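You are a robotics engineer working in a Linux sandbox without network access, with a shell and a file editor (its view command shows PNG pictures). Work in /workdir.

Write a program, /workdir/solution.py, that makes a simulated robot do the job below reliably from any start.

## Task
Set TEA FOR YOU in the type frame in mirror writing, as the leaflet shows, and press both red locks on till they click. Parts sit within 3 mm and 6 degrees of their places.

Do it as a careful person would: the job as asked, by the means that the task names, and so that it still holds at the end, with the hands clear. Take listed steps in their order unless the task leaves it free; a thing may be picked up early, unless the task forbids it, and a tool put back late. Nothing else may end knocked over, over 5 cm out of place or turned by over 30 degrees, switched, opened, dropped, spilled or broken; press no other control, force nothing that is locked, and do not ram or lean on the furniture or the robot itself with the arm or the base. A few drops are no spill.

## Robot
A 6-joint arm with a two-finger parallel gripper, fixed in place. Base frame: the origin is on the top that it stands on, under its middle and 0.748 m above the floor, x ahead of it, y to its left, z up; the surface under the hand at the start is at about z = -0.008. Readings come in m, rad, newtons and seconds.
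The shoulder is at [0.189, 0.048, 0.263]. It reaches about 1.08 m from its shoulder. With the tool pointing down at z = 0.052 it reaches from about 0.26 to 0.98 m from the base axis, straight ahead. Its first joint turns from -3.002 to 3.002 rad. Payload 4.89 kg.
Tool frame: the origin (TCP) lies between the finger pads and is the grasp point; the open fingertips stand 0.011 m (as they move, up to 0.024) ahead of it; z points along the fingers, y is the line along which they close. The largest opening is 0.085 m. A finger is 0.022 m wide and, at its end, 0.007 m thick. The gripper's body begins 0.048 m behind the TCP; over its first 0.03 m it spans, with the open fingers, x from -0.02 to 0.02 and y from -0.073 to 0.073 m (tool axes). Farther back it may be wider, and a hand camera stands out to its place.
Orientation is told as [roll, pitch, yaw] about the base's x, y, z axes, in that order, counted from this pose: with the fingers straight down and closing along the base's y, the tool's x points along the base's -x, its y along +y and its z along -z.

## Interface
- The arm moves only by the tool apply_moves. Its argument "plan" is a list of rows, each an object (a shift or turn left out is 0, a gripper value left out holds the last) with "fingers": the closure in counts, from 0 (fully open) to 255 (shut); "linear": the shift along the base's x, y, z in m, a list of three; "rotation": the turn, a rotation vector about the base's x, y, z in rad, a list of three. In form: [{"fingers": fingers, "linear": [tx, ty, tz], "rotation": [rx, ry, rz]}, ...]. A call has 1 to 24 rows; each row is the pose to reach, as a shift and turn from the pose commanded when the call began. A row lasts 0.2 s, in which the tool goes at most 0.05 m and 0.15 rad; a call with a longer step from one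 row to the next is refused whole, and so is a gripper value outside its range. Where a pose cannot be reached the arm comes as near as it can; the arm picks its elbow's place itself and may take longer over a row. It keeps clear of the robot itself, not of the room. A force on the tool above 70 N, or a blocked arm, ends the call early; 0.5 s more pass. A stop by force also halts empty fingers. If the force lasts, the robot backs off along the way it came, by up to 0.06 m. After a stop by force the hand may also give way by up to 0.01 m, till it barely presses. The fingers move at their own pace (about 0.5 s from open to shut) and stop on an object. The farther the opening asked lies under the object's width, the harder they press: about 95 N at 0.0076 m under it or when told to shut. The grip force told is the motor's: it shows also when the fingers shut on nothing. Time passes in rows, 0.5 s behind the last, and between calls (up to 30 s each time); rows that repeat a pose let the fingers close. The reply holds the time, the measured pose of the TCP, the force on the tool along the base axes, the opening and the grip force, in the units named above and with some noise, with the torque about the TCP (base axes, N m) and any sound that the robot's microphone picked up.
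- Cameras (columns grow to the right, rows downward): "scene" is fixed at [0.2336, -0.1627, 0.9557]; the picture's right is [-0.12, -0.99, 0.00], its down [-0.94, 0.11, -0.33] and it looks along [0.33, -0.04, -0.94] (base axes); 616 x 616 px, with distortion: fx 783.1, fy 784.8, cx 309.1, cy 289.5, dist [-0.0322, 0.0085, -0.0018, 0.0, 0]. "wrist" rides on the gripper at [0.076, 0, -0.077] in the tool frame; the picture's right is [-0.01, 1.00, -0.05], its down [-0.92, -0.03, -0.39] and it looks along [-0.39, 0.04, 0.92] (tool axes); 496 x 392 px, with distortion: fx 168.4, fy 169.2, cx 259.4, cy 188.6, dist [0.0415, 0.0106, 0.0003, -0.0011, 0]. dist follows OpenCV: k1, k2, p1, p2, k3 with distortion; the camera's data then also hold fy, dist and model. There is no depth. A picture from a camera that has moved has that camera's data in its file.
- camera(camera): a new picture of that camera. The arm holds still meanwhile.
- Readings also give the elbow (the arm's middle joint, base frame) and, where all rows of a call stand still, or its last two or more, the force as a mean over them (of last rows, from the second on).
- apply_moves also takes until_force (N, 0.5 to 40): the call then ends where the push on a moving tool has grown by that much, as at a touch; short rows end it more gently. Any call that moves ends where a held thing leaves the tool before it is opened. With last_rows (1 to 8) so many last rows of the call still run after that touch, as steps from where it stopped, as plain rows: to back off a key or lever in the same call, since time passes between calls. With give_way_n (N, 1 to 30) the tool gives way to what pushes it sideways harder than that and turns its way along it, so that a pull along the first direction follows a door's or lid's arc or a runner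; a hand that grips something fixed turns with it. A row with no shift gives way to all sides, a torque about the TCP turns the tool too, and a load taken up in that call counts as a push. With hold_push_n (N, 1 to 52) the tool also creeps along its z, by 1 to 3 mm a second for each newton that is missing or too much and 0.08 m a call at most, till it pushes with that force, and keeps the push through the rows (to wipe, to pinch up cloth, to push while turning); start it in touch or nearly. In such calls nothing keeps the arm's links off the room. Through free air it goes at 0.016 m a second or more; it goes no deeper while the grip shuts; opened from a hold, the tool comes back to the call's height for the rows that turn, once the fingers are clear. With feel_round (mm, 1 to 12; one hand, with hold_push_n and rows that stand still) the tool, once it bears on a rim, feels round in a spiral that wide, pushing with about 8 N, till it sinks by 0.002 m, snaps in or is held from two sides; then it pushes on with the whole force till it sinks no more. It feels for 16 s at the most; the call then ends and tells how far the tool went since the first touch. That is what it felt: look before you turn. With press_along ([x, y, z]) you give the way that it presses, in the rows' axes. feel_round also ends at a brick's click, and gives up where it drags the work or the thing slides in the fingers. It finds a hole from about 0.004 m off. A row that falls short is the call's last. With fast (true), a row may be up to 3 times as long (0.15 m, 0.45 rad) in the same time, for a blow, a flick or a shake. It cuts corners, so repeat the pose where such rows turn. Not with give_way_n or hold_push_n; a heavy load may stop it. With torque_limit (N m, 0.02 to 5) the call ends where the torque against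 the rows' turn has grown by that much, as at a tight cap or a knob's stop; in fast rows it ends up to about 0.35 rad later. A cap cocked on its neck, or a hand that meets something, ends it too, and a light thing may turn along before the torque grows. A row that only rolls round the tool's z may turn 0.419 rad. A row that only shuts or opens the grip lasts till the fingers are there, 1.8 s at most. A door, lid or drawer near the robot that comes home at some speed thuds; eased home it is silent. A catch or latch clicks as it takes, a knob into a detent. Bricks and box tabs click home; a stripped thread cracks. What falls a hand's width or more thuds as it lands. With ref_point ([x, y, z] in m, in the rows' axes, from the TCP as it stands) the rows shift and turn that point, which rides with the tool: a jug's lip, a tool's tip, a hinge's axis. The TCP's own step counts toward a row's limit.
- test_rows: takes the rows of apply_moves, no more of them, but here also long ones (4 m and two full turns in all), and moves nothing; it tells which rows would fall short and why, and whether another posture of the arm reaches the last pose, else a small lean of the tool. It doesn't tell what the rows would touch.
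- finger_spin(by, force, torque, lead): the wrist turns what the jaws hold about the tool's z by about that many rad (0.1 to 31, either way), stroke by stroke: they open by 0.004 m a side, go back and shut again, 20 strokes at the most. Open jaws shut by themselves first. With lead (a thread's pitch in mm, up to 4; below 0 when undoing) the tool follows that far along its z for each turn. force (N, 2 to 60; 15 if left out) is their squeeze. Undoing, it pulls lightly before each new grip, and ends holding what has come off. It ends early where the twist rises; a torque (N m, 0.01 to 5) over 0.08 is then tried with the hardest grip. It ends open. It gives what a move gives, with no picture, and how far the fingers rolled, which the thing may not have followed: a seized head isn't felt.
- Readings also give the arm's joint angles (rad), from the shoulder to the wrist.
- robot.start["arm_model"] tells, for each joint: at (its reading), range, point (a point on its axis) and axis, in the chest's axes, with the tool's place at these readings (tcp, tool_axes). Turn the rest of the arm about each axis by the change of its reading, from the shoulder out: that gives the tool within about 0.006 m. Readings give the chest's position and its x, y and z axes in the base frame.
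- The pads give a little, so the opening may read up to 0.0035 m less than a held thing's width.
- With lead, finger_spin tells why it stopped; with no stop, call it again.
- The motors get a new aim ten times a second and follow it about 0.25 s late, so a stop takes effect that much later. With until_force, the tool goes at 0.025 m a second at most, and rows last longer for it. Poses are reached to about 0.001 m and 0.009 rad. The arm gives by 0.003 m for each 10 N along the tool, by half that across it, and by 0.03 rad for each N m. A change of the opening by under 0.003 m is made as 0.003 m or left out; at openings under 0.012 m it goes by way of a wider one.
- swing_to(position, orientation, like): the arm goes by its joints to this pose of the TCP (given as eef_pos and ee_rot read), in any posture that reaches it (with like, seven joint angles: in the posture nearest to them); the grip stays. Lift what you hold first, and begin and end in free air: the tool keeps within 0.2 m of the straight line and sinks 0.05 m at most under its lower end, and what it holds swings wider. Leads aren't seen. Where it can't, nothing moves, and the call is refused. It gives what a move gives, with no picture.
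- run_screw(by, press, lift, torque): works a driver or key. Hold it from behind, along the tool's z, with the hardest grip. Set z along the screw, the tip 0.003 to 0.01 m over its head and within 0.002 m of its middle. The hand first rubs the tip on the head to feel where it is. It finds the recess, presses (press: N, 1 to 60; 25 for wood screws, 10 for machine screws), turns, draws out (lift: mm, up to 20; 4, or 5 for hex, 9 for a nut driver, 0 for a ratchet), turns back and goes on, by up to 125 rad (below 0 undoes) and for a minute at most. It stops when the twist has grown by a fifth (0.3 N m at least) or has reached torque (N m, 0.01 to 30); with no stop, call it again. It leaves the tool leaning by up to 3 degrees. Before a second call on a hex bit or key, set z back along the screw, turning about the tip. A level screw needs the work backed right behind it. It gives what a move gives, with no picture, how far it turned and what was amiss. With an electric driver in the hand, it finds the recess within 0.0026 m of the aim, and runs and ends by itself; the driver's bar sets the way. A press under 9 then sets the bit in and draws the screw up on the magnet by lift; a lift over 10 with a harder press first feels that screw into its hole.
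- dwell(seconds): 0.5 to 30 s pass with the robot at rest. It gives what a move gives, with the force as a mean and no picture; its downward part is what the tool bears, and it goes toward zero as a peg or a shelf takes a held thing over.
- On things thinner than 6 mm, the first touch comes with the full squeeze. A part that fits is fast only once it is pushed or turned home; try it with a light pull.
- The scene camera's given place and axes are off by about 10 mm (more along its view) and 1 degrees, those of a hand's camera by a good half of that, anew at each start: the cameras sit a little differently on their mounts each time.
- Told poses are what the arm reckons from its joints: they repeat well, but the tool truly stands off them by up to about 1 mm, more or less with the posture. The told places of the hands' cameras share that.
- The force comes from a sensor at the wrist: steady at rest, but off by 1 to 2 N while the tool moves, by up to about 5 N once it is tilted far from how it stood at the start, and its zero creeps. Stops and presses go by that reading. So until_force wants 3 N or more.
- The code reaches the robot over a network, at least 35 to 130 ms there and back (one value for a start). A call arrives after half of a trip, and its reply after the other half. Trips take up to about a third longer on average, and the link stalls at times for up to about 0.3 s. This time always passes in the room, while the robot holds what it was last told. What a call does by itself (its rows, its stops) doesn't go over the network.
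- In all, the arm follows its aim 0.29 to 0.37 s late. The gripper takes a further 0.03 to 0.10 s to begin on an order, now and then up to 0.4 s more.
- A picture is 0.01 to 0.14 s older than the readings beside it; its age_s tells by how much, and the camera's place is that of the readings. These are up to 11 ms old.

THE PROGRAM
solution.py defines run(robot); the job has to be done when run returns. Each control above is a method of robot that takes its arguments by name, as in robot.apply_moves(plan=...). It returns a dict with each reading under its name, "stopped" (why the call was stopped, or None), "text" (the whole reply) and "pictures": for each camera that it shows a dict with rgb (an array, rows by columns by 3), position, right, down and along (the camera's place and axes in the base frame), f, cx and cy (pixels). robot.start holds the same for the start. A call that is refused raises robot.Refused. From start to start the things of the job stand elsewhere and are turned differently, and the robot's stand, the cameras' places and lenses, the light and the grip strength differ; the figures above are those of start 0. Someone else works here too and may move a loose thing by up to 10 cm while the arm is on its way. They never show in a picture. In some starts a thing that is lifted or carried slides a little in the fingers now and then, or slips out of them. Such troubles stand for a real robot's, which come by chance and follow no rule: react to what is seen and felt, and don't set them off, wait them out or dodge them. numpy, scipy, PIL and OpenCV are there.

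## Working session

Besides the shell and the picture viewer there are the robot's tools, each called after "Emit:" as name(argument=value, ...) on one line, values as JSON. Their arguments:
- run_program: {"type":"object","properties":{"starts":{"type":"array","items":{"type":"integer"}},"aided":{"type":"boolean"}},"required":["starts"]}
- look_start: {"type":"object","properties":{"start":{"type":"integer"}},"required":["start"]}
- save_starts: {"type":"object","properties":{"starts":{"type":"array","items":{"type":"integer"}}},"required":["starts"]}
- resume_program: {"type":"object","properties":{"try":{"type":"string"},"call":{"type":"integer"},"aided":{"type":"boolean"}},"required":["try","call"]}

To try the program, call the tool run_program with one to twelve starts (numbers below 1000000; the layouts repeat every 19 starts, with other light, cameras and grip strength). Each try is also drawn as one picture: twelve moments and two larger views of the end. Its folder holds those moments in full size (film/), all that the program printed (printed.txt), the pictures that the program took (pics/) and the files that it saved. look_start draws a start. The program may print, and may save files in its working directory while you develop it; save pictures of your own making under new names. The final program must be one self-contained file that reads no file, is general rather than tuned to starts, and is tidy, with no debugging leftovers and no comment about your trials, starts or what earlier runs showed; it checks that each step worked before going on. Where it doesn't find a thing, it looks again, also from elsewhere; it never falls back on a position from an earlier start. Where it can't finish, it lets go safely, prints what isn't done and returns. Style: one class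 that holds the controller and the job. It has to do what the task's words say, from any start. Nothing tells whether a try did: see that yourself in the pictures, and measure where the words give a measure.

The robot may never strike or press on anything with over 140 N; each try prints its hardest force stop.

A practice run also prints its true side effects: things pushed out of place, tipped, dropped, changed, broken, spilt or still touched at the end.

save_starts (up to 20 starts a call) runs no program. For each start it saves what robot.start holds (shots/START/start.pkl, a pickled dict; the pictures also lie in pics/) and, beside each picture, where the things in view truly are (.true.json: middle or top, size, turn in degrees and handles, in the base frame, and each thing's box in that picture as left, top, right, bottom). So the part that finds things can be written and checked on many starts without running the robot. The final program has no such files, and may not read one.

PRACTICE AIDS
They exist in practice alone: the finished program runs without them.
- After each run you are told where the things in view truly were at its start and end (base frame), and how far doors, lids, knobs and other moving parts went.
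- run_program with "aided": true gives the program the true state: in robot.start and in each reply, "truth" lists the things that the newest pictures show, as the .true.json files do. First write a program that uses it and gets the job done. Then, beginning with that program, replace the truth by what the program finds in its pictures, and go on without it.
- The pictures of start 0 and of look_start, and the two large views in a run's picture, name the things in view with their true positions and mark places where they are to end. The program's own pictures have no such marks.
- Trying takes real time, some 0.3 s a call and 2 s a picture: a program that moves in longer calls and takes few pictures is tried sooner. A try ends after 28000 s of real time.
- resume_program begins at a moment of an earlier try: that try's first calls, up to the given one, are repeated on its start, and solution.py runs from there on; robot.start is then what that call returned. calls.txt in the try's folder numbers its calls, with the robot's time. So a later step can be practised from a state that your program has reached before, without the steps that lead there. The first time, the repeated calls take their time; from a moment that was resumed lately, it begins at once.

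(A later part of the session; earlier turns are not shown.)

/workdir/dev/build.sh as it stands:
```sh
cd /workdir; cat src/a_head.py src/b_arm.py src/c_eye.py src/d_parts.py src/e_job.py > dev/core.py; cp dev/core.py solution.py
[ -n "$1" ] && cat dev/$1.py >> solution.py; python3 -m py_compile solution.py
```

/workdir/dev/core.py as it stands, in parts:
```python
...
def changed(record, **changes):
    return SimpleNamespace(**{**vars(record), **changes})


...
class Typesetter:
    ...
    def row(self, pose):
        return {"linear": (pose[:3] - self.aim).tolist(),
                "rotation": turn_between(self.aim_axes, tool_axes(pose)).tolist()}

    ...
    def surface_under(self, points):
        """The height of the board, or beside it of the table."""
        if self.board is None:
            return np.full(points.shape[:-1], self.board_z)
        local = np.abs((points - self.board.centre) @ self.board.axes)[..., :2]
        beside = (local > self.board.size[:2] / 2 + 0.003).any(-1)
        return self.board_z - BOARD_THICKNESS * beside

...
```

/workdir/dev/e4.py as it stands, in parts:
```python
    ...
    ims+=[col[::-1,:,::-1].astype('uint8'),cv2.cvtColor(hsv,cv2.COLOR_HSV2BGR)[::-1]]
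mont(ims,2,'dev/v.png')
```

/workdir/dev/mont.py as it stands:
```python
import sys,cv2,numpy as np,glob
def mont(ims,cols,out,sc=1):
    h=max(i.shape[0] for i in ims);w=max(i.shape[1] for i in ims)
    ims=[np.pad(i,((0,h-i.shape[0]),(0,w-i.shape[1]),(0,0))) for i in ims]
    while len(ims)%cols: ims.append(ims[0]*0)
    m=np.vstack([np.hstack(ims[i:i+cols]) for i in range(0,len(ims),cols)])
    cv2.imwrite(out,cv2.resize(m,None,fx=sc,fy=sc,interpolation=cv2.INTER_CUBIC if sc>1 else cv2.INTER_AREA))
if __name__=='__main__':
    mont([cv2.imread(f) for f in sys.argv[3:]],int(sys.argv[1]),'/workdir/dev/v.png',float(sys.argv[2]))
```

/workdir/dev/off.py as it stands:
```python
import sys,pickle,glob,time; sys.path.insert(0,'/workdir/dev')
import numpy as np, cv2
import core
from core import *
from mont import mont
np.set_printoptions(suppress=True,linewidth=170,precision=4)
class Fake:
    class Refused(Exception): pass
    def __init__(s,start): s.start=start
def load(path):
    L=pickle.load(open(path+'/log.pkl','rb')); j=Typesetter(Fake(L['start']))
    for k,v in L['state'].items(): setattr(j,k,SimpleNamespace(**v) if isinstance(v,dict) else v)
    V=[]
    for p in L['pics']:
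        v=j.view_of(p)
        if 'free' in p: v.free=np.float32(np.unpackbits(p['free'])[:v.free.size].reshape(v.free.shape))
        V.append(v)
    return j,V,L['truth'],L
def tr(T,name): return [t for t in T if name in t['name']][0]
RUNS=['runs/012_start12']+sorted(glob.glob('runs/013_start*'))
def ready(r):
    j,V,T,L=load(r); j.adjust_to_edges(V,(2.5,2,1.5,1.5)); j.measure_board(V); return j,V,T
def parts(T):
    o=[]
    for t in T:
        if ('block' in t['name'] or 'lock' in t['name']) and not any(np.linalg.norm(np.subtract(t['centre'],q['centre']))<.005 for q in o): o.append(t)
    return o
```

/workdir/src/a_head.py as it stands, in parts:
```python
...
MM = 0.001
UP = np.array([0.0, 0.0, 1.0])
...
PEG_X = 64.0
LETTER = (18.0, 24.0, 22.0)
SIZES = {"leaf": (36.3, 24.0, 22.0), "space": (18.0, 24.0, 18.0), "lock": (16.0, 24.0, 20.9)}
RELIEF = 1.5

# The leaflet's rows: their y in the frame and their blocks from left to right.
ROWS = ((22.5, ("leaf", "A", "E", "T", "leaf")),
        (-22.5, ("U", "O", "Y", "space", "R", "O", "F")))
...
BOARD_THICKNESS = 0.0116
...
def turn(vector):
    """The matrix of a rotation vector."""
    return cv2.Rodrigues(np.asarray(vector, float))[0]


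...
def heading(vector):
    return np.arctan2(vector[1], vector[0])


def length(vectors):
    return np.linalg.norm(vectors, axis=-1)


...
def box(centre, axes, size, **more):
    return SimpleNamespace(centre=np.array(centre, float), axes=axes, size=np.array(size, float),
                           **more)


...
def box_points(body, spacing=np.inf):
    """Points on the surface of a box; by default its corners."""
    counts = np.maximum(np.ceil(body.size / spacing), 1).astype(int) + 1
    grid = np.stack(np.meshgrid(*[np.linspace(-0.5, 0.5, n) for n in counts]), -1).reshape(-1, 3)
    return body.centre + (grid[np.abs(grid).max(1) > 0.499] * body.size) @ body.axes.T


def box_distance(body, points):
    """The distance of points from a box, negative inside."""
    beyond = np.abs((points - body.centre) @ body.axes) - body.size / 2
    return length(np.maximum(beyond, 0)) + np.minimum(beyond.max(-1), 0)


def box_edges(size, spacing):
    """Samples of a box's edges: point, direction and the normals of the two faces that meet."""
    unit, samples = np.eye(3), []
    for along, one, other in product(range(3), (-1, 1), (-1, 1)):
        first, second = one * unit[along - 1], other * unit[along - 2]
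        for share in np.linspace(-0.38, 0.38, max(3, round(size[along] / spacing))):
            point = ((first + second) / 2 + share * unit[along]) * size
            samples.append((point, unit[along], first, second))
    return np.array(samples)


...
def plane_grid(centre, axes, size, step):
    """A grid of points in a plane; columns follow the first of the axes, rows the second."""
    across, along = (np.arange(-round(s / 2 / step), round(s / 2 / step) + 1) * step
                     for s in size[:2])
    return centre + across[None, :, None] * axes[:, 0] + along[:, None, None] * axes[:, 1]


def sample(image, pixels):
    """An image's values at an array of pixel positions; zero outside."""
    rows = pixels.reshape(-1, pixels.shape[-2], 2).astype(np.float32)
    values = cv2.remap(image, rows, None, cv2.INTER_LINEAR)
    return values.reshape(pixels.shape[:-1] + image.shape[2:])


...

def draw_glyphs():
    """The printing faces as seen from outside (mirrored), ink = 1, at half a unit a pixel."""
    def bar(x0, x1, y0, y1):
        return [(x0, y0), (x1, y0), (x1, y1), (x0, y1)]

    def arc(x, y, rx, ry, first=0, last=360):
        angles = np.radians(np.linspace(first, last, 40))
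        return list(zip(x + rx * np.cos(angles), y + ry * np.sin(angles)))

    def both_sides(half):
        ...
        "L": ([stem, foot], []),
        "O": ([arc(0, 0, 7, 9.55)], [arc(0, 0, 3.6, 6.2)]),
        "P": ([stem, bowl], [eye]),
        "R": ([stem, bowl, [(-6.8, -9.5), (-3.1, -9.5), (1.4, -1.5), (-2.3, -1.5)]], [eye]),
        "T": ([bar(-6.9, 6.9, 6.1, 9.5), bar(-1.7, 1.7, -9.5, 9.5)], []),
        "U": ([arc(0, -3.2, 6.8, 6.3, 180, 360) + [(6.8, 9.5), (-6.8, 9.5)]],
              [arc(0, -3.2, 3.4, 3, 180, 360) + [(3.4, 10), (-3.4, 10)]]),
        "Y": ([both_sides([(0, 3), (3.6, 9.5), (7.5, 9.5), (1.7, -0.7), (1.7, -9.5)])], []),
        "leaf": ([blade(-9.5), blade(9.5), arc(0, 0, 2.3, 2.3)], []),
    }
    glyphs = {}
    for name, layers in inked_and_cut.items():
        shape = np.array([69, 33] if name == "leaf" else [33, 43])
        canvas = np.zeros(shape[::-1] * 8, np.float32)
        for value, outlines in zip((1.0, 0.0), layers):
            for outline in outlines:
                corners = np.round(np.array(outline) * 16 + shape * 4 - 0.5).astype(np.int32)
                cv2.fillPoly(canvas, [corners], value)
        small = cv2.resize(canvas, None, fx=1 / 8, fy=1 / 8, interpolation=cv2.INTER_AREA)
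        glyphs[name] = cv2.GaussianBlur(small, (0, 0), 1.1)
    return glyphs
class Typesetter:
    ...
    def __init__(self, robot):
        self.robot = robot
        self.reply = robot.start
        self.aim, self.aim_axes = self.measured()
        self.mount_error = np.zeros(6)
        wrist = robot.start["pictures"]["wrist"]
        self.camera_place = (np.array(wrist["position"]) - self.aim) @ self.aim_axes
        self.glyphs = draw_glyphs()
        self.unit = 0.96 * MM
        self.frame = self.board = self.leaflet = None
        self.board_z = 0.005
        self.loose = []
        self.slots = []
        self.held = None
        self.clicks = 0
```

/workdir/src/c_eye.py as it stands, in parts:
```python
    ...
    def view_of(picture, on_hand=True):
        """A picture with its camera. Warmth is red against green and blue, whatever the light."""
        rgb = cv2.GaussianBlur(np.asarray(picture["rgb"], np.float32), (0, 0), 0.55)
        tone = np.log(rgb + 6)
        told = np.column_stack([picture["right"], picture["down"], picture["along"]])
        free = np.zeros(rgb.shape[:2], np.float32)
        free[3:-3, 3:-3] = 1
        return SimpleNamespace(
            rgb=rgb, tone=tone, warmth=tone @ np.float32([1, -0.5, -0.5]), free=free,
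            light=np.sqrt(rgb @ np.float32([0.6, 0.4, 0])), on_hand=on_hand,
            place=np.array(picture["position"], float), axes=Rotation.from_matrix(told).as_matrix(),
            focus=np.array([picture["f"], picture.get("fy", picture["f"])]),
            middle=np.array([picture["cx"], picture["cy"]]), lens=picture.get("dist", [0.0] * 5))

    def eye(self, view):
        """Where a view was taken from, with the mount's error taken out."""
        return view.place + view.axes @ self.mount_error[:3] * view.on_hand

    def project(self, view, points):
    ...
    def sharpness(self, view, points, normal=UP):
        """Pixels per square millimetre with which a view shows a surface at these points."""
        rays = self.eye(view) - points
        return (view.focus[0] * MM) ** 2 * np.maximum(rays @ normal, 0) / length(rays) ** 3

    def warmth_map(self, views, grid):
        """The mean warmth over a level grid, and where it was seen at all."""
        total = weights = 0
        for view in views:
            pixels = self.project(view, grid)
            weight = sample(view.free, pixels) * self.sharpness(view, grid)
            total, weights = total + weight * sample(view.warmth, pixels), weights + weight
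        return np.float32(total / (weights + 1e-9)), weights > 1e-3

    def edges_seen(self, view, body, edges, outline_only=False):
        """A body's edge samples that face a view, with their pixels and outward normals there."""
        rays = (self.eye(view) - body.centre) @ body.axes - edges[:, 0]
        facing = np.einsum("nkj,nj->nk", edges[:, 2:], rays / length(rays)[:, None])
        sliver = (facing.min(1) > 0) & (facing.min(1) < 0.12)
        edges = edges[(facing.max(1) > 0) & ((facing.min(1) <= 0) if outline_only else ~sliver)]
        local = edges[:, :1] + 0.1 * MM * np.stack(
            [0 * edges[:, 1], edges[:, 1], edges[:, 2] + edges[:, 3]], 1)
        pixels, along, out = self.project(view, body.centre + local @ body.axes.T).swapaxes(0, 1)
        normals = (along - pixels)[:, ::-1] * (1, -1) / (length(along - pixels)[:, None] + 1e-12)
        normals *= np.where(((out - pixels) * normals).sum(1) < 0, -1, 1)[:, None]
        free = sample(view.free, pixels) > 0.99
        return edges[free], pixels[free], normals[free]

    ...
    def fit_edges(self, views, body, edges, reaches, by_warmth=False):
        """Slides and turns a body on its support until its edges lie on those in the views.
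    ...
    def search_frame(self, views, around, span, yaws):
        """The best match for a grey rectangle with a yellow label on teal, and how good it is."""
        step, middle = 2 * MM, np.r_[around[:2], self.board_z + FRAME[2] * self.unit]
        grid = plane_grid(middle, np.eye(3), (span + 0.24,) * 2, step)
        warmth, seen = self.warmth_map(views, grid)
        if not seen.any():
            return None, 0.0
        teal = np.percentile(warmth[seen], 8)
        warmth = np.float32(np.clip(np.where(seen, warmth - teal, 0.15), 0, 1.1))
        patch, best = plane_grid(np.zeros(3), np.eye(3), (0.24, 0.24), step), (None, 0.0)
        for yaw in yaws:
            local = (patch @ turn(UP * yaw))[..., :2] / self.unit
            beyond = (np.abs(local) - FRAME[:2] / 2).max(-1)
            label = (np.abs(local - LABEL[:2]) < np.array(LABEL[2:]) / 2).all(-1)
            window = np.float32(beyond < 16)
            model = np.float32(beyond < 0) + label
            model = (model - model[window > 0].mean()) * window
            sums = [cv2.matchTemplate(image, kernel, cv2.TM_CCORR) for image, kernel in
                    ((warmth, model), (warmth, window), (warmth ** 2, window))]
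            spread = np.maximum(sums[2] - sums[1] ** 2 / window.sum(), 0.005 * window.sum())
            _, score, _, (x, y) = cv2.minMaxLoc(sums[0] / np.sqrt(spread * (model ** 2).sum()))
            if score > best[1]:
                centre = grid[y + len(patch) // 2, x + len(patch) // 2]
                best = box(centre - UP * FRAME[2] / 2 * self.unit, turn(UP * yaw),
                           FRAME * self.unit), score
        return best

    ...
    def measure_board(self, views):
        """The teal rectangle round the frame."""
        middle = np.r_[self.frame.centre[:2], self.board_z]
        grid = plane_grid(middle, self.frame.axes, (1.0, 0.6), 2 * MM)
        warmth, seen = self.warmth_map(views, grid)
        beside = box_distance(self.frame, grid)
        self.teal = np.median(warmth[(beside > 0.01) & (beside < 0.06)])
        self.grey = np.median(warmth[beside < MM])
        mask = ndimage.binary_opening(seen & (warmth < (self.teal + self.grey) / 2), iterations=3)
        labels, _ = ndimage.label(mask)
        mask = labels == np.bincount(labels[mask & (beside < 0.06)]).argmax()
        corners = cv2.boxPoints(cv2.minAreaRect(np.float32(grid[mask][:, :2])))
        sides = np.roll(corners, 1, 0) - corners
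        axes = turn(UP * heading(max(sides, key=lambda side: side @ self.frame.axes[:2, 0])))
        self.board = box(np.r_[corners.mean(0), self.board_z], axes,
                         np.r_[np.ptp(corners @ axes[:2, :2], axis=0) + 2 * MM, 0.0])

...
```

```bash
cd /workdir && cat > src/d_parts.py <<'E'
    # ------------------------------------------------------------------ the parts

    def line_maps(self, views, grid, angles):
        """For each angle, how well the views agree on a short edge that faces that way."""
        total = weights = np.zeros(grid.shape[:2], np.float32)
        for view in views:
            pixels, weight = self.spread(view, grid)
            down, across = np.gradient(np.sqrt(sample(view.rgb, pixels)), axis=(0, 1))
            doubled = ((across + 1j * down) ** 2).sum(-1)
            total = total + weight ** 2 * doubled / (np.abs(doubled) + 0.07)
            weights = weights + weight ** 2
        edges, offsets = total / (weights + 1e-4), plane_grid(0, np.eye(3), (16, 16), 1)
        maps = []
        for angle in angles:
            local = offsets @ turn(UP * angle)
            kernel = np.exp(-local[..., 0] ** 2) * (np.abs(local[..., 1]) < 7)
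            maps.append(cv2.filter2D(np.float32((edges * np.exp(-2j * angle)).real), -1,
                                     kernel / kernel.sum()))
        return maps

    def outlines(self, views, centre, span):
        """Guesses of parts that rest on a level, on any face, by the outlines of their tops."""
        angles, guesses, planes = np.radians(np.arange(0, 180, 7.5)), [], {}
        for (kind, size), side in product(SIZES.items(), ([0, 0, 0], [0, 1, 0], [1, 0, 0])):
            size, resting = np.array(size) * self.unit, turn(np.pi / 2 * np.array(side))
            width, depth, height = np.round(np.abs(resting) @ size, 4)
            if height not in planes:
                grid = plane_grid(centre + UP * height, self.board.axes, span, MM)
                redness = cv2.blur(self.level_map(views, grid, "redness")[0], (9, 9))
                planes[height] = grid, self.line_maps(views, grid, angles), redness - self.grey_red
            grid, lines, redness = planes[height]
            sides = np.array([[np.roll(lines[n], np.round(sign * extent / 2 / MM * np.array(
                [np.sin(angles[n]), np.cos(angles[n])])).astype(int), (0, 1))
                for (n, extent), sign in product(((k, width), (k - 12, depth)), (-1, 1))]
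                for k in range(len(angles))])
            scores = (sides.mean(1) + sides.min(1)) / 2
            best = scores.max(0) * (redness > 0.02) * ((redness > 0.6) == (kind == "lock"))
            for y, x in np.argwhere((best > 0.22) & (best == ndimage.maximum_filter(best, 11))):
                axes = self.board.axes @ turn(UP * angles[scores[:, y, x].argmax()]) @ resting
                guesses.append(box(grid[y, x] - UP * height / 2, axes, size, kind=kind, name=None,
                                   fit=best[y, x]))
        return guesses

E
python3 - <<'E'
s=open('/workdir/src/c_eye.py').read()
a=s.index("    def warmth_map"); b=s.index("    def edges_seen")
s=s[:a]+'''    def spread(self, view, grid):
        """A view's pixels and weights over a large level grid, worked out at every fourth point."""
        rows, columns = grid.shape[:2]
        steps = grid[0, 1] - grid[0, 0], grid[1, 0] - grid[0, 0]
        across, down = (4 * np.arange(-1, n // 4 + 2) + 1.5 for n in (columns, rows))
        coarse = grid[0, 0] + across[None, :, None] * steps[0] + down[:, None, None] * steps[1]
        values = np.float32(np.dstack([self.project(view, coarse), self.sharpness(view, coarse)]))
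        values = cv2.resize(values, None, fx=4, fy=4)[4:rows + 4, 4:columns + 4]
        return values[..., :2], values[..., 2] * sample(view.free, values[..., :2])

    def level_map(self, views, grid, layer="warmth"):
        """The mean of the views' warmth or redness over a level grid, and where it was seen."""
        total = weights = np.zeros(grid.shape[:2], np.float32)
        for view in views:
            pixels, weight = self.spread(view, grid)
            total, weights = total + weight * sample(getattr(view, layer), pixels), weights + weight
        return total / (weights + 1e-9), weights > 1e-3

'''+s[b:]
s=s.replace("self.warmth_map(","self.level_map(")
s=s.replace("rgb=rgb, tone=tone, warmth=tone @ np.float32([1, -0.5, -0.5]), free=free,","rgb=rgb, warmth=tone @ np.float32([1, -0.5, -0.5]), free=free,\n            redness=tone[..., 0] - tone[..., 1],")
s=s.replace("""        self.grey = np.median(warmth[beside < MM])
""","""        self.grey = np.median(warmth[beside < MM])
        self.grey_red = np.median(self.level_map(views, grid, "redness")[0][beside < MM])
""")
open('/workdir/src/c_eye.py','w').write(s)
s=open('/workdir/src/a_head.py').read()
s=s.replace('''LETTER = (18.0, 24.0, 22.0)
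SIZES = {"leaf": (36.3, 24.0, 22.0), "space": (18.0, 24.0, 18.0), "lock": (16.0, 24.0, 20.9)}''','''SIZES = {"letter": (18.0, 24.0, 22.0), "leaf": (36.3, 24.0, 22.0),
         "space": (18.0, 24.0, 18.0), "lock": (16.0, 24.0, 20.9)}''')
open('/workdir/src/a_head.py','w').write(s)
E
sh dev/build.sh
cat > dev/e6.py <<'E'
from off import *
for r in sys.argv[1:]:
    j,V,T=ready(r); t=time.time(); G=[]
    for z in (j.board_z,j.board_z-BOARD_THICKNESS):
        G+=[g for g in j.outlines(V,np.r_[j.board.centre[:2],z]-0.06*j.board.axes[:,1],j.board.size[:2]+(0.2,0.2)) if abs(j.surface_under(g.centre)-z)<1e-4 and box_distance(j.frame,g.centre)>.004]
    print(r,len(G),round(time.time()-t,1)); t=time.time()
    for g in G:
        vs=sorted(V,key=lambda v:-j.sharpness(v,g.centre)*sample(v.free,j.project(v,g.centre[None]))[0])[:6]
        f=j.fit_edges(vs,g,box_edges(g.size,.003),(2,1.5)); g.f=f
    print(round(time.time()-t,1))
    used=set()
    def d(g): return f"{g.kind[:4]}{np.abs(g.axes[2]).argmax()}:{g.fit:.2f}/{g.f.fit:.2f}"
    for p in parts(T):
        near=sorted([g for g in G if length(g.centre[:2]-p['centre'][:2])<.02],key=lambda g:-g.fit-g.f.fit); used|={id(g) for g in near}
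        print('  ',p['name'][:8],p['tilt'],np.round((near[0].f.centre-p['centre'])*1e3,1)[:2] if near else '',*[d(g) for g in near[:5]])
    print('  FALSE',[(d(g),np.round(g.centre,2)[:2]) for g in G if id(g) not in used])
E
python3 dev/e6.py runs/013_start34 runs/013_start2 runs/013_start25
```

```text
runs/013_start34 192 16.3
2.7
   leaf blo 0 [ 0.3 -0.1] leaf2:0.91/0.91 leaf1:0.74/0.74 lett2:0.37/0.69 lett2:0.34/0.61 lett0:0.33/0.57
   letter a 90 [0.7 0.5] lett0:0.72/0.77 spac2:0.54/0.49 spac0:0.54/0.49 lett2:0.41/0.39 lett1:0.34/0.39
   letter e 0 [ 0.7 -0.1] lett2:0.81/0.81 lett1:0.71/0.67 spac2:0.63/0.48 spac0:0.63/0.48 spac1:0.58/0.51
   letter t 0 [0.6 0.1] lett2:0.85/0.84 lett1:0.73/0.66 spac2:0.68/0.60 spac0:0.68/0.60 lett0:0.68/0.60
   leaf blo 0 [1.1 0.4] leaf2:0.90/0.87 leaf1:0.79/0.65 lett2:0.34/0.64 lett2:0.29/0.48 lett0:0.29/0.47
   letter u 0 [ 0.2 -0.4] lett2:0.36/0.81 spac1:0.31/0.61 lett1:0.37/0.45 spac2:0.32/0.47 spac0:0.32/0.47
   letter o 90 [-0.4 -0. ] lett0:0.82/0.83 spac2:0.65/0.55 spac0:0.65/0.55 lett2:0.49/0.42 leaf2:0.48/0.43
   letter y 0 [ 0.8 -0.2] lett2:0.46/0.78 spac2:0.38/0.65 spac0:0.38/0.65 lett1:0.34/0.59 lett0:0.33/0.55
   letter r 0 [ 0.4 -0.2] lett2:0.80/0.85 lett1:0.67/0.68 spac2:0.61/0.64 spac0:0.61/0.64 lett0:0.60/0.54
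   letter o 0 [0.3 0. ] lett2:0.80/0.82 spac2:0.61/0.47 spac0:0.61/0.47 lett1:0.53/0.53 lett0:0.56/0.44
   letter f 0 [ 0.4 -0. ] lett2:0.81/0.92 spac2:0.71/0.59 spac0:0.71/0.59 lett0:0.68/0.58 spac1:0.47/0.63
   red lock 90 [ 0.4 -0.2] lock0:0.93/0.97 lock2:0.58/0.66 lock0:0.34/0.70 lock1:0.45/0.40 spac2:0.22/0.57
   red lock 90 [0.1 0.3] lock0:0.91/0.88 lock2:0.61/0.40 lock1:0.50/0.43 leaf0:0.32/0.44 leaf0:0.23/0.44
   letter p 0 [0.6 0. ] lett2:0.82/0.91 lett1:0.68/0.72 spac2:0.61/0.65 spac0:0.61/0.65 lett0:0.58/0.47
   space bl 0 [0.1 0.3] spac2:0.93/0.86 spac0:0.93/0.86 lett0:0.81/0.60 lett2:0.79/0.53 lett1:0.74/0.56
   letter l 0 [ 0.3 -0.4] lett2:0.84/0.79 lett1:0.77/0.70 spac2:0.72/0.67 spac0:0.72/0.67 spac1:0.60/0.72
  FALSE [('lett2:0.23/0.29', array([0.15, 0.11])), ('lett0:0.23/0.29', array([0.15, 0.1 ])), ('leaf2:0.28/0.32', array([0.16, 0.11])), ('leaf2:0.27/0.46', array([0.13, 0.11])), ('leaf2:0.25/0.20', array([0.06, 0.18])), ('leaf2:0.24/0.15', array([0.03, 0.19])), ('leaf2:0.25/0.27', array([0.05, 0.22])), ('leaf2:0.22/0.28', array([-0.05,  0.6 ])), ('leaf0:0.24/0.29', array([0.15, 0.12])), ('leaf0:0.24/0.40', array([0.12, 0.13])), ('leaf0:0.23/0.34', array([0.06, 0.19])), ('leaf0:0.25/0.40', array([0.17, 0.8 ])), ('leaf1:0.23/0.01', array([0.29, 0.22])), ('leaf1:0.28/0.36', array([0.16, 0.11])), ('leaf1:0.30/0.33', array([0.13, 0.12])), ('leaf1:0.24/0.36', array([0.12, 0.12])), ('leaf1:0.25/0.31', array([0.06, 0.19])), ('leaf1:0.24/0.26', array([0.03, 0.19])), ('leaf1:0.26/0.26', array([0.05, 0.22])), ('spac2:0.23/0.30', array([0.15, 0.11])), ('spac2:0.23/0.37', array([0.12, 0.1 ])), ('spac0:0.23/0.30', array([0.15, 0.11])), ('spac0:0.23/0.37', array([0.12, 0.1 ]))]
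runs/013_start2 221 16.2
3.0
   leaf blo 0 [-1.1  0.6] leaf2:0.91/0.92 leaf1:0.80/0.70 lett2:0.29/0.64 lett0:0.32/0.55 lett2:0.36/0.45
   letter a 0 [-0.6  0.3] lett2:0.83/0.90 lett1:0.58/0.72 spac2:0.62/0.66 spac0:0.62/0.66 lett0:0.59/0.58
   letter e 0 [-1.1  0.6] lett2:0.87/0.80 lett1:0.79/0.55 spac2:0.72/0.50 spac0:0.72/0.50 lett0:0.68/0.47
   letter t 0 [-0.6  0.3] lett2:0.77/0.91 lett1:0.60/0.74 spac2:0.54/0.64 spac0:0.54/0.64 spac1:0.51/0.66
   leaf blo 0 [-0.7  1. ] leaf2:0.87/0.94 leaf1:0.82/0.74 lett2:0.32/0.64 lett0:0.28/0.68 leaf1:0.47/0.44
   letter u 90 [-0.4 -0.2] lett1:0.63/0.79 lett2:0.51/0.56 spac2:0.51/0.50 spac0:0.51/0.50 spac1:0.43/0.56
   letter o 0 [-0.4  0.5] lett2:0.81/0.90 spac2:0.74/0.73 spac0:0.74/0.73 lett1:0.71/0.63 lett0:0.71/0.61
   letter y 0 [-1.   0.2] lett2:0.80/0.85 lett1:0.73/0.42 spac2:0.65/0.49 spac0:0.65/0.49 lett0:0.57/0.42
   space bl 0 [-0.6  0.4] spac2:0.87/0.83 spac0:0.87/0.83 lett0:0.62/0.48 lett2:0.61/0.39 lett1:0.46/0.44
   letter r 0 [-0.5  1. ] lett2:0.72/0.81 lett1:0.60/0.67 spac2:0.55/0.54 spac0:0.55/0.54 lett0:0.54/0.48
   letter o 0 [-0.7  0.1] lett2:0.84/0.86 lett1:0.73/0.62 spac2:0.68/0.50 spac0:0.68/0.50 lett0:0.63/0.53
   letter f 0 [-0.6  0.9] lett2:0.81/0.80 lett1:0.73/0.57 spac2:0.63/0.46 spac0:0.63/0.46 spac1:0.48/0.48
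   red lock 90 [-0.9  0.1] lock0:0.91/0.85 lock2:0.53/0.51 lock2:0.56/0.46 lock1:0.52/0.44 spac2:0.40/0.49
   red lock 90 [-0.7  0.9] lock0:0.94/0.85 lock2:0.50/0.38 leaf0:0.59/0.27 lock1:0.44/0.40 spac2:0.23/0.47
   letter p 0 [-0.7  1. ] lett2:0.85/0.88 lett1:0.77/0.71 spac2:0.63/0.61 spac0:0.63/0.61 spac1:0.49/0.49
   letter l 0 [-0.5  0.1] lett2:0.89/0.72 lett1:0.82/0.57 spac2:0.77/0.52 spac0:0.77/0.52 spac1:0.52/0.65
  FALSE [('lett2:0.26/0.28', array([ 0.1 , -0.88])), ('lett0:0.25/0.28', array([ 0.1 , -0.88])), ('lett0:0.25/0.33', array([ 0.28, -0.46])), ('lett1:0.24/0.29', array([ 0.1 , -0.88])), ('leaf0:0.23/0.25', array([ 0.1 , -0.87])), ('spac2:0.26/0.29', array([ 0.1 , -0.88])), ('spac0:0.26/0.29', array([ 0.1 , -0.88])), ('lett2:0.28/0.33', array([ 0.09, -0.88])), ('lett0:0.22/0.56', array([ 0.15, -0.17])), ('lett0:0.22/0.27', array([ 0.15, -0.22])), ('lett0:0.26/0.35', array([ 0.09, -0.88])), ('leaf2:0.23/0.32', array([ 0.15, -0.22])), ('leaf0:0.28/0.41', array([ 0.15, -0.19])), ('leaf1:0.24/0.29', array([ 0.15, -0.22])), ('spac2:0.22/0.35', array([ 0.15, -0.22])), ('spac2:0.27/0.34', array([ 0.09, -0.88])), ('spac0:0.22/0.35', array([ 0.15, -0.22])), ('spac0:0.27/0.34', array([ 0.09, -0.88]))]
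runs/013_start25 153 17.0
2.2
   leaf blo 0 [-0.5 -0.1] leaf2:0.84/0.91 leaf1:0.69/0.62 lett2:0.31/0.52 lett1:0.30/0.50 lett2:0.30/0.48
   letter a 0 [-0.   0.2] lett2:0.80/0.82 lett1:0.63/0.80 spac2:0.62/0.66 spac0:0.62/0.66 spac1:0.34/0.67
   letter e 0 [-0.4 -0.1] lett2:0.80/0.76 lett1:0.73/0.58 spac2:0.69/0.50 spac0:0.69/0.50 lett0:0.58/0.49
   letter t 0 [-0.3 -0.4] lett2:0.76/0.87 lett1:0.73/0.70 spac2:0.60/0.73 spac0:0.60/0.73 spac1:0.51/0.57
   leaf blo 0 [-0.5 -0.4] leaf2:0.88/0.87 leaf1:0.61/0.62 leaf2:0.34/0.54 lett2:0.30/0.54 lett2:0.32/0.42
   letter u 0 [-0.4  0.4] lett2:0.78/0.83 lett1:0.64/0.73 spac2:0.63/0.67 spac0:0.63/0.67 lett0:0.62/0.53
   letter o 0 [-0.  -0.5] lett2:0.69/0.84 spac2:0.69/0.61 spac0:0.69/0.61 lett1:0.62/0.54 lett0:0.51/0.54
   letter y 0 [-0.5 -0.4] lett2:0.83/0.89 lett1:0.67/0.77 spac2:0.68/0.65 spac0:0.68/0.65 lett0:0.66/0.62
   space bl 0 [-0.4  0.4] spac2:0.82/0.86 spac0:0.82/0.86 lett0:0.63/0.56 lett2:0.57/0.59 lett1:0.47/0.63
   letter r 90 [-0.1 -0.1] lett1:0.62/0.77 lett2:0.64/0.67 spac1:0.49/0.65 spac2:0.53/0.58 spac0:0.53/0.58
   letter o 0 [ 0.2 -0.1] lett2:0.78/0.85 spac2:0.68/0.62 spac0:0.68/0.62 lett1:0.57/0.63 lett0:0.60/0.44
   letter f 0 [ 0.4 -0.6] lett2:0.84/0.86 lett1:0.67/0.53 lett0:0.47/0.59 spac2:0.56/0.46 spac0:0.56/0.46
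   red lock 90 [-0.3 -0.1] lock0:0.86/0.96 lock1:0.74/0.31 lock2:0.67/0.21 lett2:0.30/0.52 leaf2:0.24/0.53
   red lock 90 [0.7 0.5] lock0:0.88/0.91 lock1:0.58/0.41 lock2:0.57/0.40
   letter p 0 [-0.3  0.4] lett2:0.84/0.89 lett1:0.73/0.69 spac2:0.62/0.68 spac0:0.62/0.68 lett0:0.54/0.54
   letter l 0 [0.5 0.1] lett2:0.85/0.84 spac2:0.77/0.74 spac0:0.77/0.74 lett1:0.73/0.76 lett0:0.75/0.61
  FALSE [('leaf2:0.24/0.40', array([ 0.42, -0.17])), ('leaf1:0.28/0.38', array([ 0.42, -0.17])), ('leaf2:0.23/0.25', array([ 0.36, -0.07])), ('leaf2:0.26/0.35', array([ 0.39, -0.06])), ('leaf1:0.22/0.46', array([ 0.17, -0.11])), ('leaf1:0.25/0.20', array([ 0.36, -0.07])), ('leaf1:0.22/0.22', array([ 0.38, -0.06])), ('leaf1:0.24/0.41', array([ 0.39, -0.06]))]
```

```bash
cd /workdir && cat >> src/d_parts.py <<'E'
    def best_views(self, views, point, normal=UP, count=6):
        """The views that show a surface at a point most sharply, each with its sharpness."""
        rated = [(view, self.sharpness(view, point, normal)) for view in views
                 if sample(view.free, self.project(view, point[None]))[0] > 0.5]
        rated.sort(key=lambda pair: -pair[1])
        return [(view, value) for view, value in rated[:count] if value > max(0.05, rated[0][1] / 6)]

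    def fit_part(self, views, part, reaches=(2, 1.5)):
        views = [view for view, _ in self.best_views(views, part.centre)]
        if not views:
            return changed(part, fit=0.0)
        return self.fit_edges(views, part, box_edges(part.size, 0.003), reaches)

E
cat > dev/e7.py <<'E'
from off import *
out={}
for r in RUNS:
    j,V,T=ready(r); G=[]
    for z in (j.board_z,j.board_z-BOARD_THICKNESS):
        G+=[g for g in j.outlines(V,np.r_[j.board.centre[:2],z]-0.06*j.board.axes[:,1],j.board.size[:2]+(0.2,0.2)) if abs(j.surface_under(g.centre)-z)<1e-4 and box_distance(j.frame,g.centre)>.004]
    out[r]=G
pickle.dump(out,open('dev/guesses.pkl','wb'))
E
sh dev/build.sh; python3 dev/e7.py
cat > dev/e8.py <<'E'
from off import *
GG=pickle.load(open('dev/guesses.pkl','rb')); rows=[]
for r in RUNS:
    j,V,T=ready(r)
    for p in parts(T):
        if p['tilt']<45: continue
        near=[(g.fit,j.fit_part(V,g)) for g in GG[r] if length(g.centre[:2]-p['centre'][:2])<.02]
        g=max(near,key=lambda x:x[0]+x[1].fit)[1]; row=[]
        for s in (1,-1):
            n=s*g.axes[:,2]; ax=np.c_[np.cross(UP,n),-UP,n]; c=g.centre+n*g.size[2]/2
            vs=j.best_views(V,c,n,3)
            for k in range(3):
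                im=np.zeros((101,121,3),'uint8')
                if k<len(vs):
                    im=sample(vs[k][0].rgb,j.project(vs[k][0],plane_grid(c,ax,(.036,.03),.0003)))[:,:,::-1]; im=(255*(im/255)**.6).astype('uint8').copy(); cv2.putText(im,'%.2f'%vs[k][1],(2,12),0,.4,(255,255,255))
                row.append(im)
        rows.append(np.hstack(row))
mont(rows,2,'dev/v.png')
E
python3 dev/e8.py
```

```text
(no output)
```

View /workdir/dev/v.png

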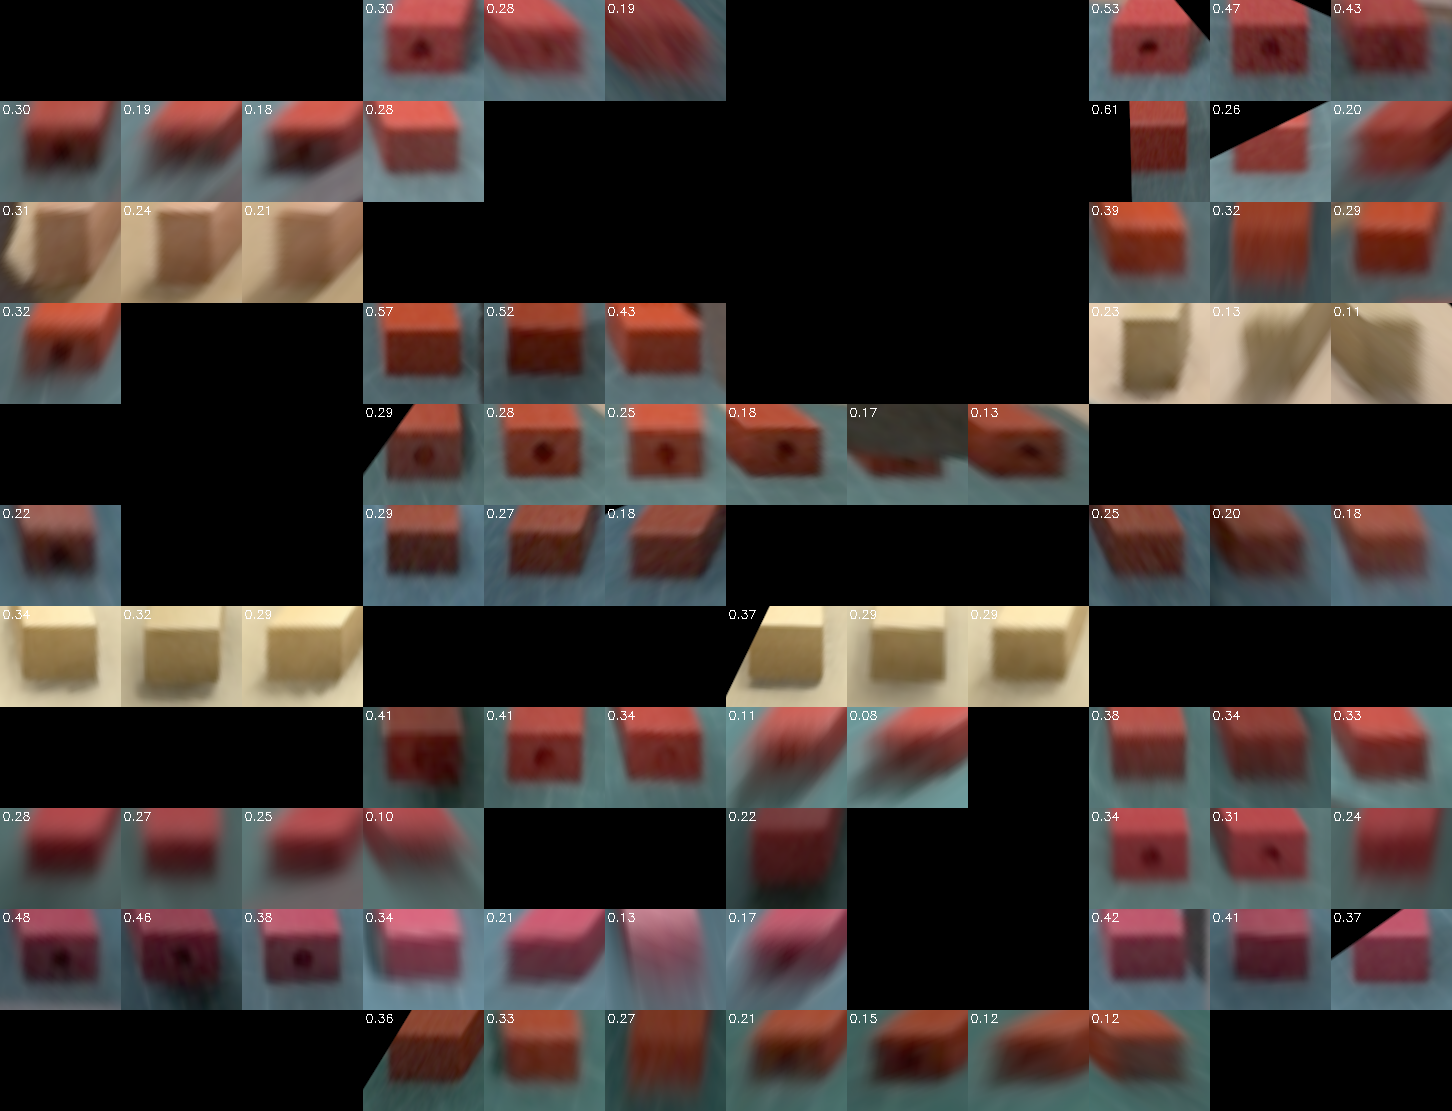

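```bash
cd /workdir && cat >> src/d_parts.py <<'E'
    def match_face(self, views, centre, axes, names, play=2.0):
        """For each pattern: how well the views of a face match it, and how far off its middle."""
        sums, weights = {name: np.zeros(3) for name in names}, 0.002
        span = (np.array(self.patterns[names[0]].shape[::-1]) - 1) / 2 + 2 * play
        grid = plane_grid(centre, axes, span * self.unit, self.unit / 2)
        for view, sharpness in self.best_views(views, centre, axes[:, 2], 4):
            pixels = self.project(view, grid)
            ink, free = sample(view.light, pixels), sample(view.free, pixels) > 0.5
            if free.mean() < 0.75:
                continue
            ink = np.float32(np.where(free, -ink / np.percentile(ink[free], 80), -1))
            weights += sharpness ** 2
            for name in names:
                pattern = self.patterns[name] - self.patterns[name].mean()
                depth = cv2.matchTemplate(ink, pattern, cv2.TM_CCORR) / (pattern ** 2).sum()
                scores = cv2.matchTemplate(ink, pattern, cv2.TM_CCOEFF_NORMED)
                _, score, _, spot = cv2.minMaxLoc(scores * np.clip(depth / 0.1, 0, 1))
                sums[name] += sharpness ** 2 * np.r_[score, (np.array(spot) / 2 - play) * self.unit]
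        return {name: (total[0] / weights, axes[:, :2] @ total[1:] / weights)
                for name, total in sums.items()}

    def read(self, views, part):
        """Names a part by its pattern and sets its axes the right way round."""
        if part.kind == "space":
            return changed(part, name="space", match=0.0)
        names = LETTERS if part.kind == "letter" else [part.kind]
        relief, readings = 0.0 if part.kind == "lock" else 0.7 * RELIEF * self.unit, []
        for signs in HALF_TURNS:
            axes = part.axes * signs
            face = part.centre + axes[:, 2] * (part.size[2] / 2 + relief)
            readings += [(score, name, signs) for name, (score, _) in
                         self.match_face(views, face, axes, names).items()]
        score, name, signs = max(readings)
        self.readings = sorted(readings)[::-1]
        if part.kind == "lock":
            return changed(part, axes=part.axes * signs * (1, -1, -1), name=name, match=score)
        return changed(part, axes=part.axes * signs, name=name if score > 0.7 else None, match=score)

E
python3 - <<'E'
s=open('/workdir/src/a_head.py').read()
s=s.replace('''RELIEF = 1.5
''','''RELIEF = 1.5
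LETTERS = "AEFLOPRTUY"
HALF_TURNS = ((1, 1, 1), (-1, -1, 1), (1, -1, -1), (-1, 1, -1))
''')
s=s.replace('''arc(0, 0, 2.3, 2.3)], []),
''','''arc(0, 0, 2.3, 2.3)], []),
        "lock": ([arc(0, 0, 3, 3)], []),
''')
s=s.replace('''shape = np.array([69, 33] if name == "leaf" else [33, 43])''','''shape = np.array({"leaf": [69, 33], "lock": [29, 21]}.get(name, [33, 43]))''')
s=s.replace("def draw_glyphs","def draw_patterns").replace("self.glyphs = draw_glyphs()","self.patterns = draw_patterns()").replace("glyphs","patterns")
s=s.replace('"""The printing faces as seen from outside (mirrored), ink = 1, at half a unit a pixel."""','"""The mirrored printing faces and the lock\'s socket: dark = 1, half a unit a pixel."""')
open('/workdir/src/a_head.py','w').write(s)
E
sh dev/build.sh
cat > dev/e9.py <<'E'
from off import *
GG=pickle.load(open('dev/guesses.pkl','rb')); rows=[]; acc={}
for r in RUNS:
    j,V,T=ready(r); o=[]
    for p in parts(T):
        near=[(g.fit,j.fit_part(V,g)) for g in GG[r] if length(g.centre[:2]-p['centre'][:2])<.02]
        if not near: o.append(p['name']+' MISSING'); continue
        g=j.read(V,max(near,key=lambda x:x[0]+x[1].fit)[1])
        if g.kind=='space': o.append('sp'); continue
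        R=j.readings; sec=[x for x in R[1:] if x[1]!=R[0][1] or (x[1] not in('O','leaf','lock')) or x[2][2]!=R[0][2][2]][0]
        want={'le':p['name'].split()[1].upper(),'re':'lock','sp':'space'}[p['name'][:2]].replace('BLOCK','leaf')
        dy=(np.degrees(heading(g.axes[:,0]))-p['yaw']+180)%360-180 if p['tilt']<10 else 0
        if want in('O','leaf'): dy=(dy+90)%180-90
        o.append(f"{want}{'' if want==g.name else '!'+str(g.name)} {g.match:.2f}/{sec[0]:.2f} {dy:.0f}")
        if p['tilt']<10 and want==g.name:
            v=j.best_views(V,g.centre)[0][0]; sh=np.array(j.patterns[want].shape[::-1])
            im=sample(v.light,j.project(v,plane_grid(g.centre+UP*(g.size[2]/2+.001),g.axes,(sh-1)/2*j.unit,j.unit/2))); acc.setdefault(want,[]).append((im-im.min())/np.ptp(im))
    print(r[5:],' | '.join(o))
im=np.hstack([np.vstack([np.pad(x,((0,45-x.shape[0]),(0,2)))[::-1] for x in (np.mean(acc[k],0),1-j.patterns[k])]) for k in sorted(acc)])
cv2.imwrite('dev/v.png',cv2.resize(im*255,None,fx=3.5,fy=3.5))
E
python3 dev/e9.py
```

```text
012_start12 leaf 0.94/0.00 -0 | A 0.94/0.80 -1 | E 0.91/0.79 -3 | T 0.91/0.68 0 | leaf 0.94/0.00 1 | U 0.91/0.67 -0 | O 0.91/0.63 -4 | Y!None 0.44/0.42 93 | sp | R 0.88/0.80 0 | O 0.94/0.66 2 | F 0.94/0.80 0 | lock 0.61/0.00 0 | lock 0.77/0.00 0 | P 0.93/0.83 0 | L 0.92/0.58 1
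013_start18 leaf 0.95/0.00 0 | A 0.96/0.77 -0 | E 0.93/0.78 -1 | T 0.95/0.70 -0 | leaf 0.90/0.00 0 | O 0.91/0.61 0 | Y 0.94/0.78 -0 | sp | R 0.91/0.81 2 | O 0.92/0.62 -1 | F 0.94/0.80 1 | lock 0.68/0.28 0 | lock 0.18/0.00 0 | U 0.91/0.69 4 | P 0.93/0.82 -0 | sp
013_start2 leaf 0.94/0.00 1 | A 0.96/0.79 -0 | E 0.94/0.83 -0 | T 0.97/0.71 1 | leaf 0.95/0.00 -0 | U!None 0.46/0.41 0 | O 0.96/0.67 0 | Y 0.95/0.79 -0 | sp | R 0.95/0.78 -1 | O 0.94/0.66 -1 | F 0.94/0.81 -1 | lock 0.20/0.00 0 | lock 0.77/0.23 0 | P 0.92/0.82 1 | L 0.94/0.63 -0
013_start25 leaf 0.95/0.00 -0 | A 0.95/0.77 1 | E 0.92/0.74 1 | T 0.96/0.73 1 | leaf 0.95/0.00 -0 | U 0.96/0.67 0 | O 0.93/0.66 1 | Y 0.97/0.78 -0 | sp | R!None 0.40/0.40 0 | O 0.97/0.68 -1 | F 0.95/0.81 -2 | lock 0.77/0.00 0 | lock 0.67/0.00 0 | P 0.95/0.85 -0 | L 0.95/0.62 1
013_start3 leaf 0.95/0.00 -1 | A 0.93/0.76 -1 | E 0.93/0.75 -1 | T 0.94/0.72 -1 | leaf 0.93/0.00 -0 | U 0.90/0.64 -0 | sp | Y 0.92/0.77 -0 | sp | R 0.89/0.75 2 | O 0.96/0.66 -1 | F 0.92/0.78 0 | lock 0.74/0.37 0 | lock 0.33/0.00 0 | L 0.93/0.60 -0 | P 0.93/0.82 -0
013_start34 leaf 0.93/0.00 0 | A!None 0.51/0.49 0 | E 0.90/0.76 1 | T 0.93/0.68 0 | leaf 0.96/0.00 1 | U 0.94/0.69 1 | O!None 0.63/0.56 0 | Y 0.95/0.78 0 | R 0.96/0.82 -1 | O 0.95/0.66 -1 | F 0.96/0.82 -0 | lock 0.53/0.00 0 | lock 0.44/0.35 0 | P 0.94/0.83 -0 | sp | L 0.95/0.64 -1
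013_start35 leaf 0.94/0.00 -0 | A 0.90/0.78 0 | E 0.87/0.70 -1 | T 0.93/0.71 -3 | leaf 0.90/0.00 0 | U 0.86/0.58 0 | O 0.97/0.64 1 | Y 0.91/0.75 0 | sp | R 0.92/0.80 -1 | O 0.85/0.60 -0 | F 0.91/0.78 1 | lock 0.53/0.47 0 | lock 0.70/0.04 0 | P 0.90/0.80 0 | L 0.92/0.57 0
013_start4 leaf 0.91/0.00 1 | A 0.96/0.76 -0 | E 0.96/0.81 1 | T 0.96/0.71 0 | leaf 0.97/0.00 1 | U 0.93/0.64 0 | O!None 0.53/0.46 -2 | Y 0.96/0.78 -0 | sp | R!None 0.38/0.34 3 | O 0.92/0.62 -0 | F 0.95/0.81 -1 | lock 0.71/0.36 0 | lock 0.64/0.34 0 | L 0.96/0.61 -1 | P 0.92/0.82 1
013_start9 leaf 0.96/0.00 1 | A 0.96/0.81 -0 | E 0.94/0.80 -1 | T 0.96/0.72 -0 | leaf 0.97/0.00 0 | U 0.96/0.69 -0 | O 0.92/0.64 2 | Y 0.96/0.79 0 | sp | R 0.93/0.83 -1 | O 0.95/0.66 -0 | F 0.92/0.79 -1 | lock 0.24/0.00 0 | lock 0.61/0.40 0 | P 0.91/0.80 0 | L!None 0.29/0.28 0[ WARN:0@30.089] global loadsave.cpp:1063 imwrite_ Unsupported depth image for selected encoder is fallbacked to CV_8U.
```

View /workdir/dev/v.png

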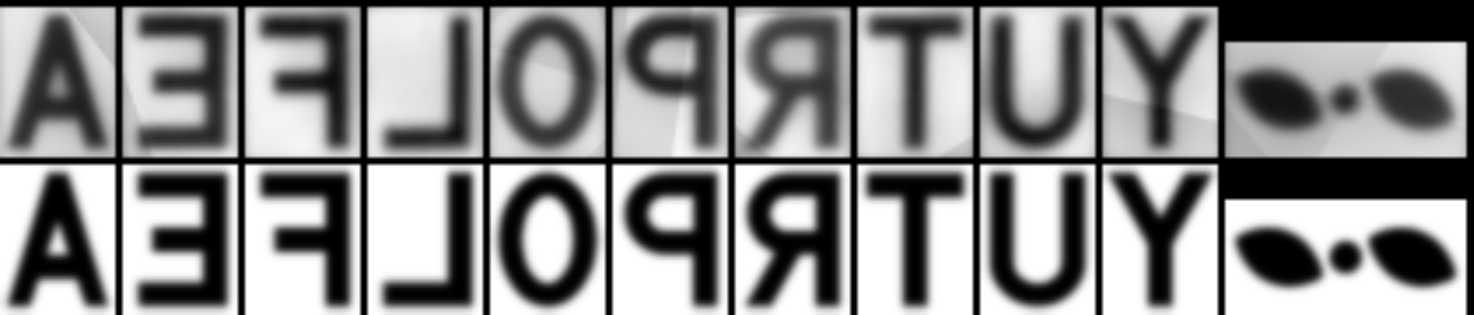

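```bash
cd /workdir && cat >> src/d_parts.py <<'E'
    def find_parts(self, views, centre, span):
        """The parts that rest on the board or the table within a span."""
        rated, parts = [], []
        for level in (self.board_z, self.board_z - BOARD_THICKNESS):
            for guess in self.outlines(views, np.r_[centre[:2], level], span):
                if (self.surface_under(guess.centre) == level
                        and box_distance(self.frame, guess.centre) > 0.004):
                    part = self.read(views, self.fit_part(views, guess))
                    printed = max(0.0, part.match - 0.6) * (part.kind != "lock")
                    rated.append(changed(part, score=guess.fit + part.fit + 3 * printed))
        self.rated = rated
        for part in sorted(rated, key=lambda part: -part.score):
            if part.score > 0.8 and not any(overlap(part, other) for other in parts):
                parts.append(part)
        return parts

E
python3 - <<'E'
s=open('/workdir/src/a_head.py').read()
s=s.replace('''def box_edges(''','''def overlap(body, other):
    """Whether two boxes reach more than 3 mm into each other."""
    inner = changed(body, size=body.size - 0.006)
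    return box_distance(other, box_points(inner, 0.004)).min() < 0


def box_edges(''')
open('/workdir/src/a_head.py','w').write(s)
E
sh dev/build.sh
cat > dev/e10.py <<'E'
from off import *
GG=pickle.load(open('dev/guesses.pkl','rb'))
def want(p): return {'le':p['name'].split()[1].upper(),'re':'lock','sp':'space'}[p['name'][:2]].replace('BLOCK','leaf')
for r in RUNS:
    j,V,T=ready(r); o=[]
    j.outlines=lambda v,c,s:[g for g in GG[r] if abs(j.surface_under(g.centre)-c[2])<1e-4]
    t=time.time(); P=j.find_parts(V,j.board.centre,0); t=time.time()-t
    for p in parts(T):
        near=[g for g in P if length(g.centre[:2]-p['centre'][:2])<.006]
        if not near: o.append(want(p)+' MISSING'+str(((p['centre']-j.board.centre)@j.board.axes).round(3))); continue
        g=near[0]; P=[q for q in P if q is not g]
        o.append(f"{want(p)}{'' if want(p)==g.name else '!'+str(g.name)+g.kind} {g.score:.2f}")
    print(r[5:],round(t),' | '.join(o),'FALSE',[(g.kind,round(float(g.score),2),((g.centre-j.board.centre)@j.board.axes).round(3)) for g in P])
E
python3 dev/e10.py; cat shots/*/pics/*.true.json | grep -o '"tilt": [0-9.]*' | sort | uniq -c
```

```text
012_start12 8 leaf 2.62 | A 2.70 | E 2.38 | T 2.60 | leaf 2.77 | U 2.73 | O 2.19 | Y!Noneletter 1.10 | space 1.64 | R 2.44 | O 2.17 | F 2.67 | lock 1.70 | lock 1.57 | P 2.66 | L 2.53 FALSE [('leaf', 0.87, array([ 0.251, -0.152,  0.012])), ('letter', 0.84, array([ 0.216, -0.239, -0.001]))]
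013_start18 6 leaf 2.84 | A 2.70 | E 2.44 | T 2.55 | leaf 2.63 | O 2.59 | Y 2.69 | space 1.71 | R 2.26 | O 2.45 | F 2.49 | lock 1.71 | lock 1.68 | U 2.12 | P 2.64 | L!spacespace 0.95 FALSE []
013_start2 7 leaf 2.86 | A 2.82 | E 2.68 | T 2.78 | leaf 2.84 | U!Noneletter 1.42 | O 2.78 | Y 2.70 | space 1.70 | R 2.60 | O 2.71 | F 2.63 | lock 1.76 | lock 1.79 | P 2.70 | L 2.64 FALSE []
013_start25 6 leaf 2.79 | A 2.69 | E 2.53 | T 2.70 | leaf 2.79 | U 2.69 | O 2.53 | Y 2.84 | space 1.68 | R!Noneletter 1.39 | O 2.73 | F 2.74 | lock 1.83 | lock 1.73 | P 2.77 | L 2.75 FALSE []
013_start3 6 leaf 2.74 | A 2.20 | E 2.66 | T 2.38 | leaf 2.62 | U 2.50 | O 2.10 | Y 2.67 | space 1.67 | R 2.16 | O 2.78 | F 2.58 | lock 1.73 | lock 1.72 | L 2.45 | P 2.62 FALSE [('letter', 0.88, array([-0.331, -0.242, -0.003])), ('letter', 0.84, array([-0.366, -0.178, -0.001]))]
013_start34 6 leaf 2.81 | A!Noneletter 1.49 | E 2.53 | T 2.69 | leaf 2.85 | U 2.19 | O!Noneletter 1.74 | Y 2.27 | R 2.74 | O 2.66 | F 2.80 | lock 1.90 | lock 1.79 | P 2.76 | space 1.74 | L 2.69 FALSE []
013_start35 6 leaf 2.53 | A 2.04 | E 2.50 | T 2.38 | leaf 2.65 | U 2.35 | O 2.71 | Y 2.53 | space 1.59 | R 2.49 | O 2.23 | F 2.54 | lock 1.65 | lock 1.70 | P 2.49 | L 2.47 FALSE []
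013_start4 7 leaf 2.65 | A 2.77 | E 2.75 | T 2.77 | leaf 2.85 | U 2.75 | O 1.92 | Y 2.79 | space 1.35 | R 2.38 | O 2.65 | F 2.71 | lock 1.76 | lock 1.76 | L 2.69 | P 2.67 FALSE [('leaf', 0.99, array([-0.241, -0.199,  0.   ]))]
013_start9 6 leaf 2.86 | A 2.31 | E 2.56 | T 2.61 | leaf 2.92 | U 2.50 | O 2.51 | Y 2.67 | space 1.60 | R 2.58 | O 2.68 | F 2.68 | lock 1.64 | lock 1.74 | P 2.65 | L 2.31 FALSE []
   1022 "tilt": 0
    166 "tilt": 90
```

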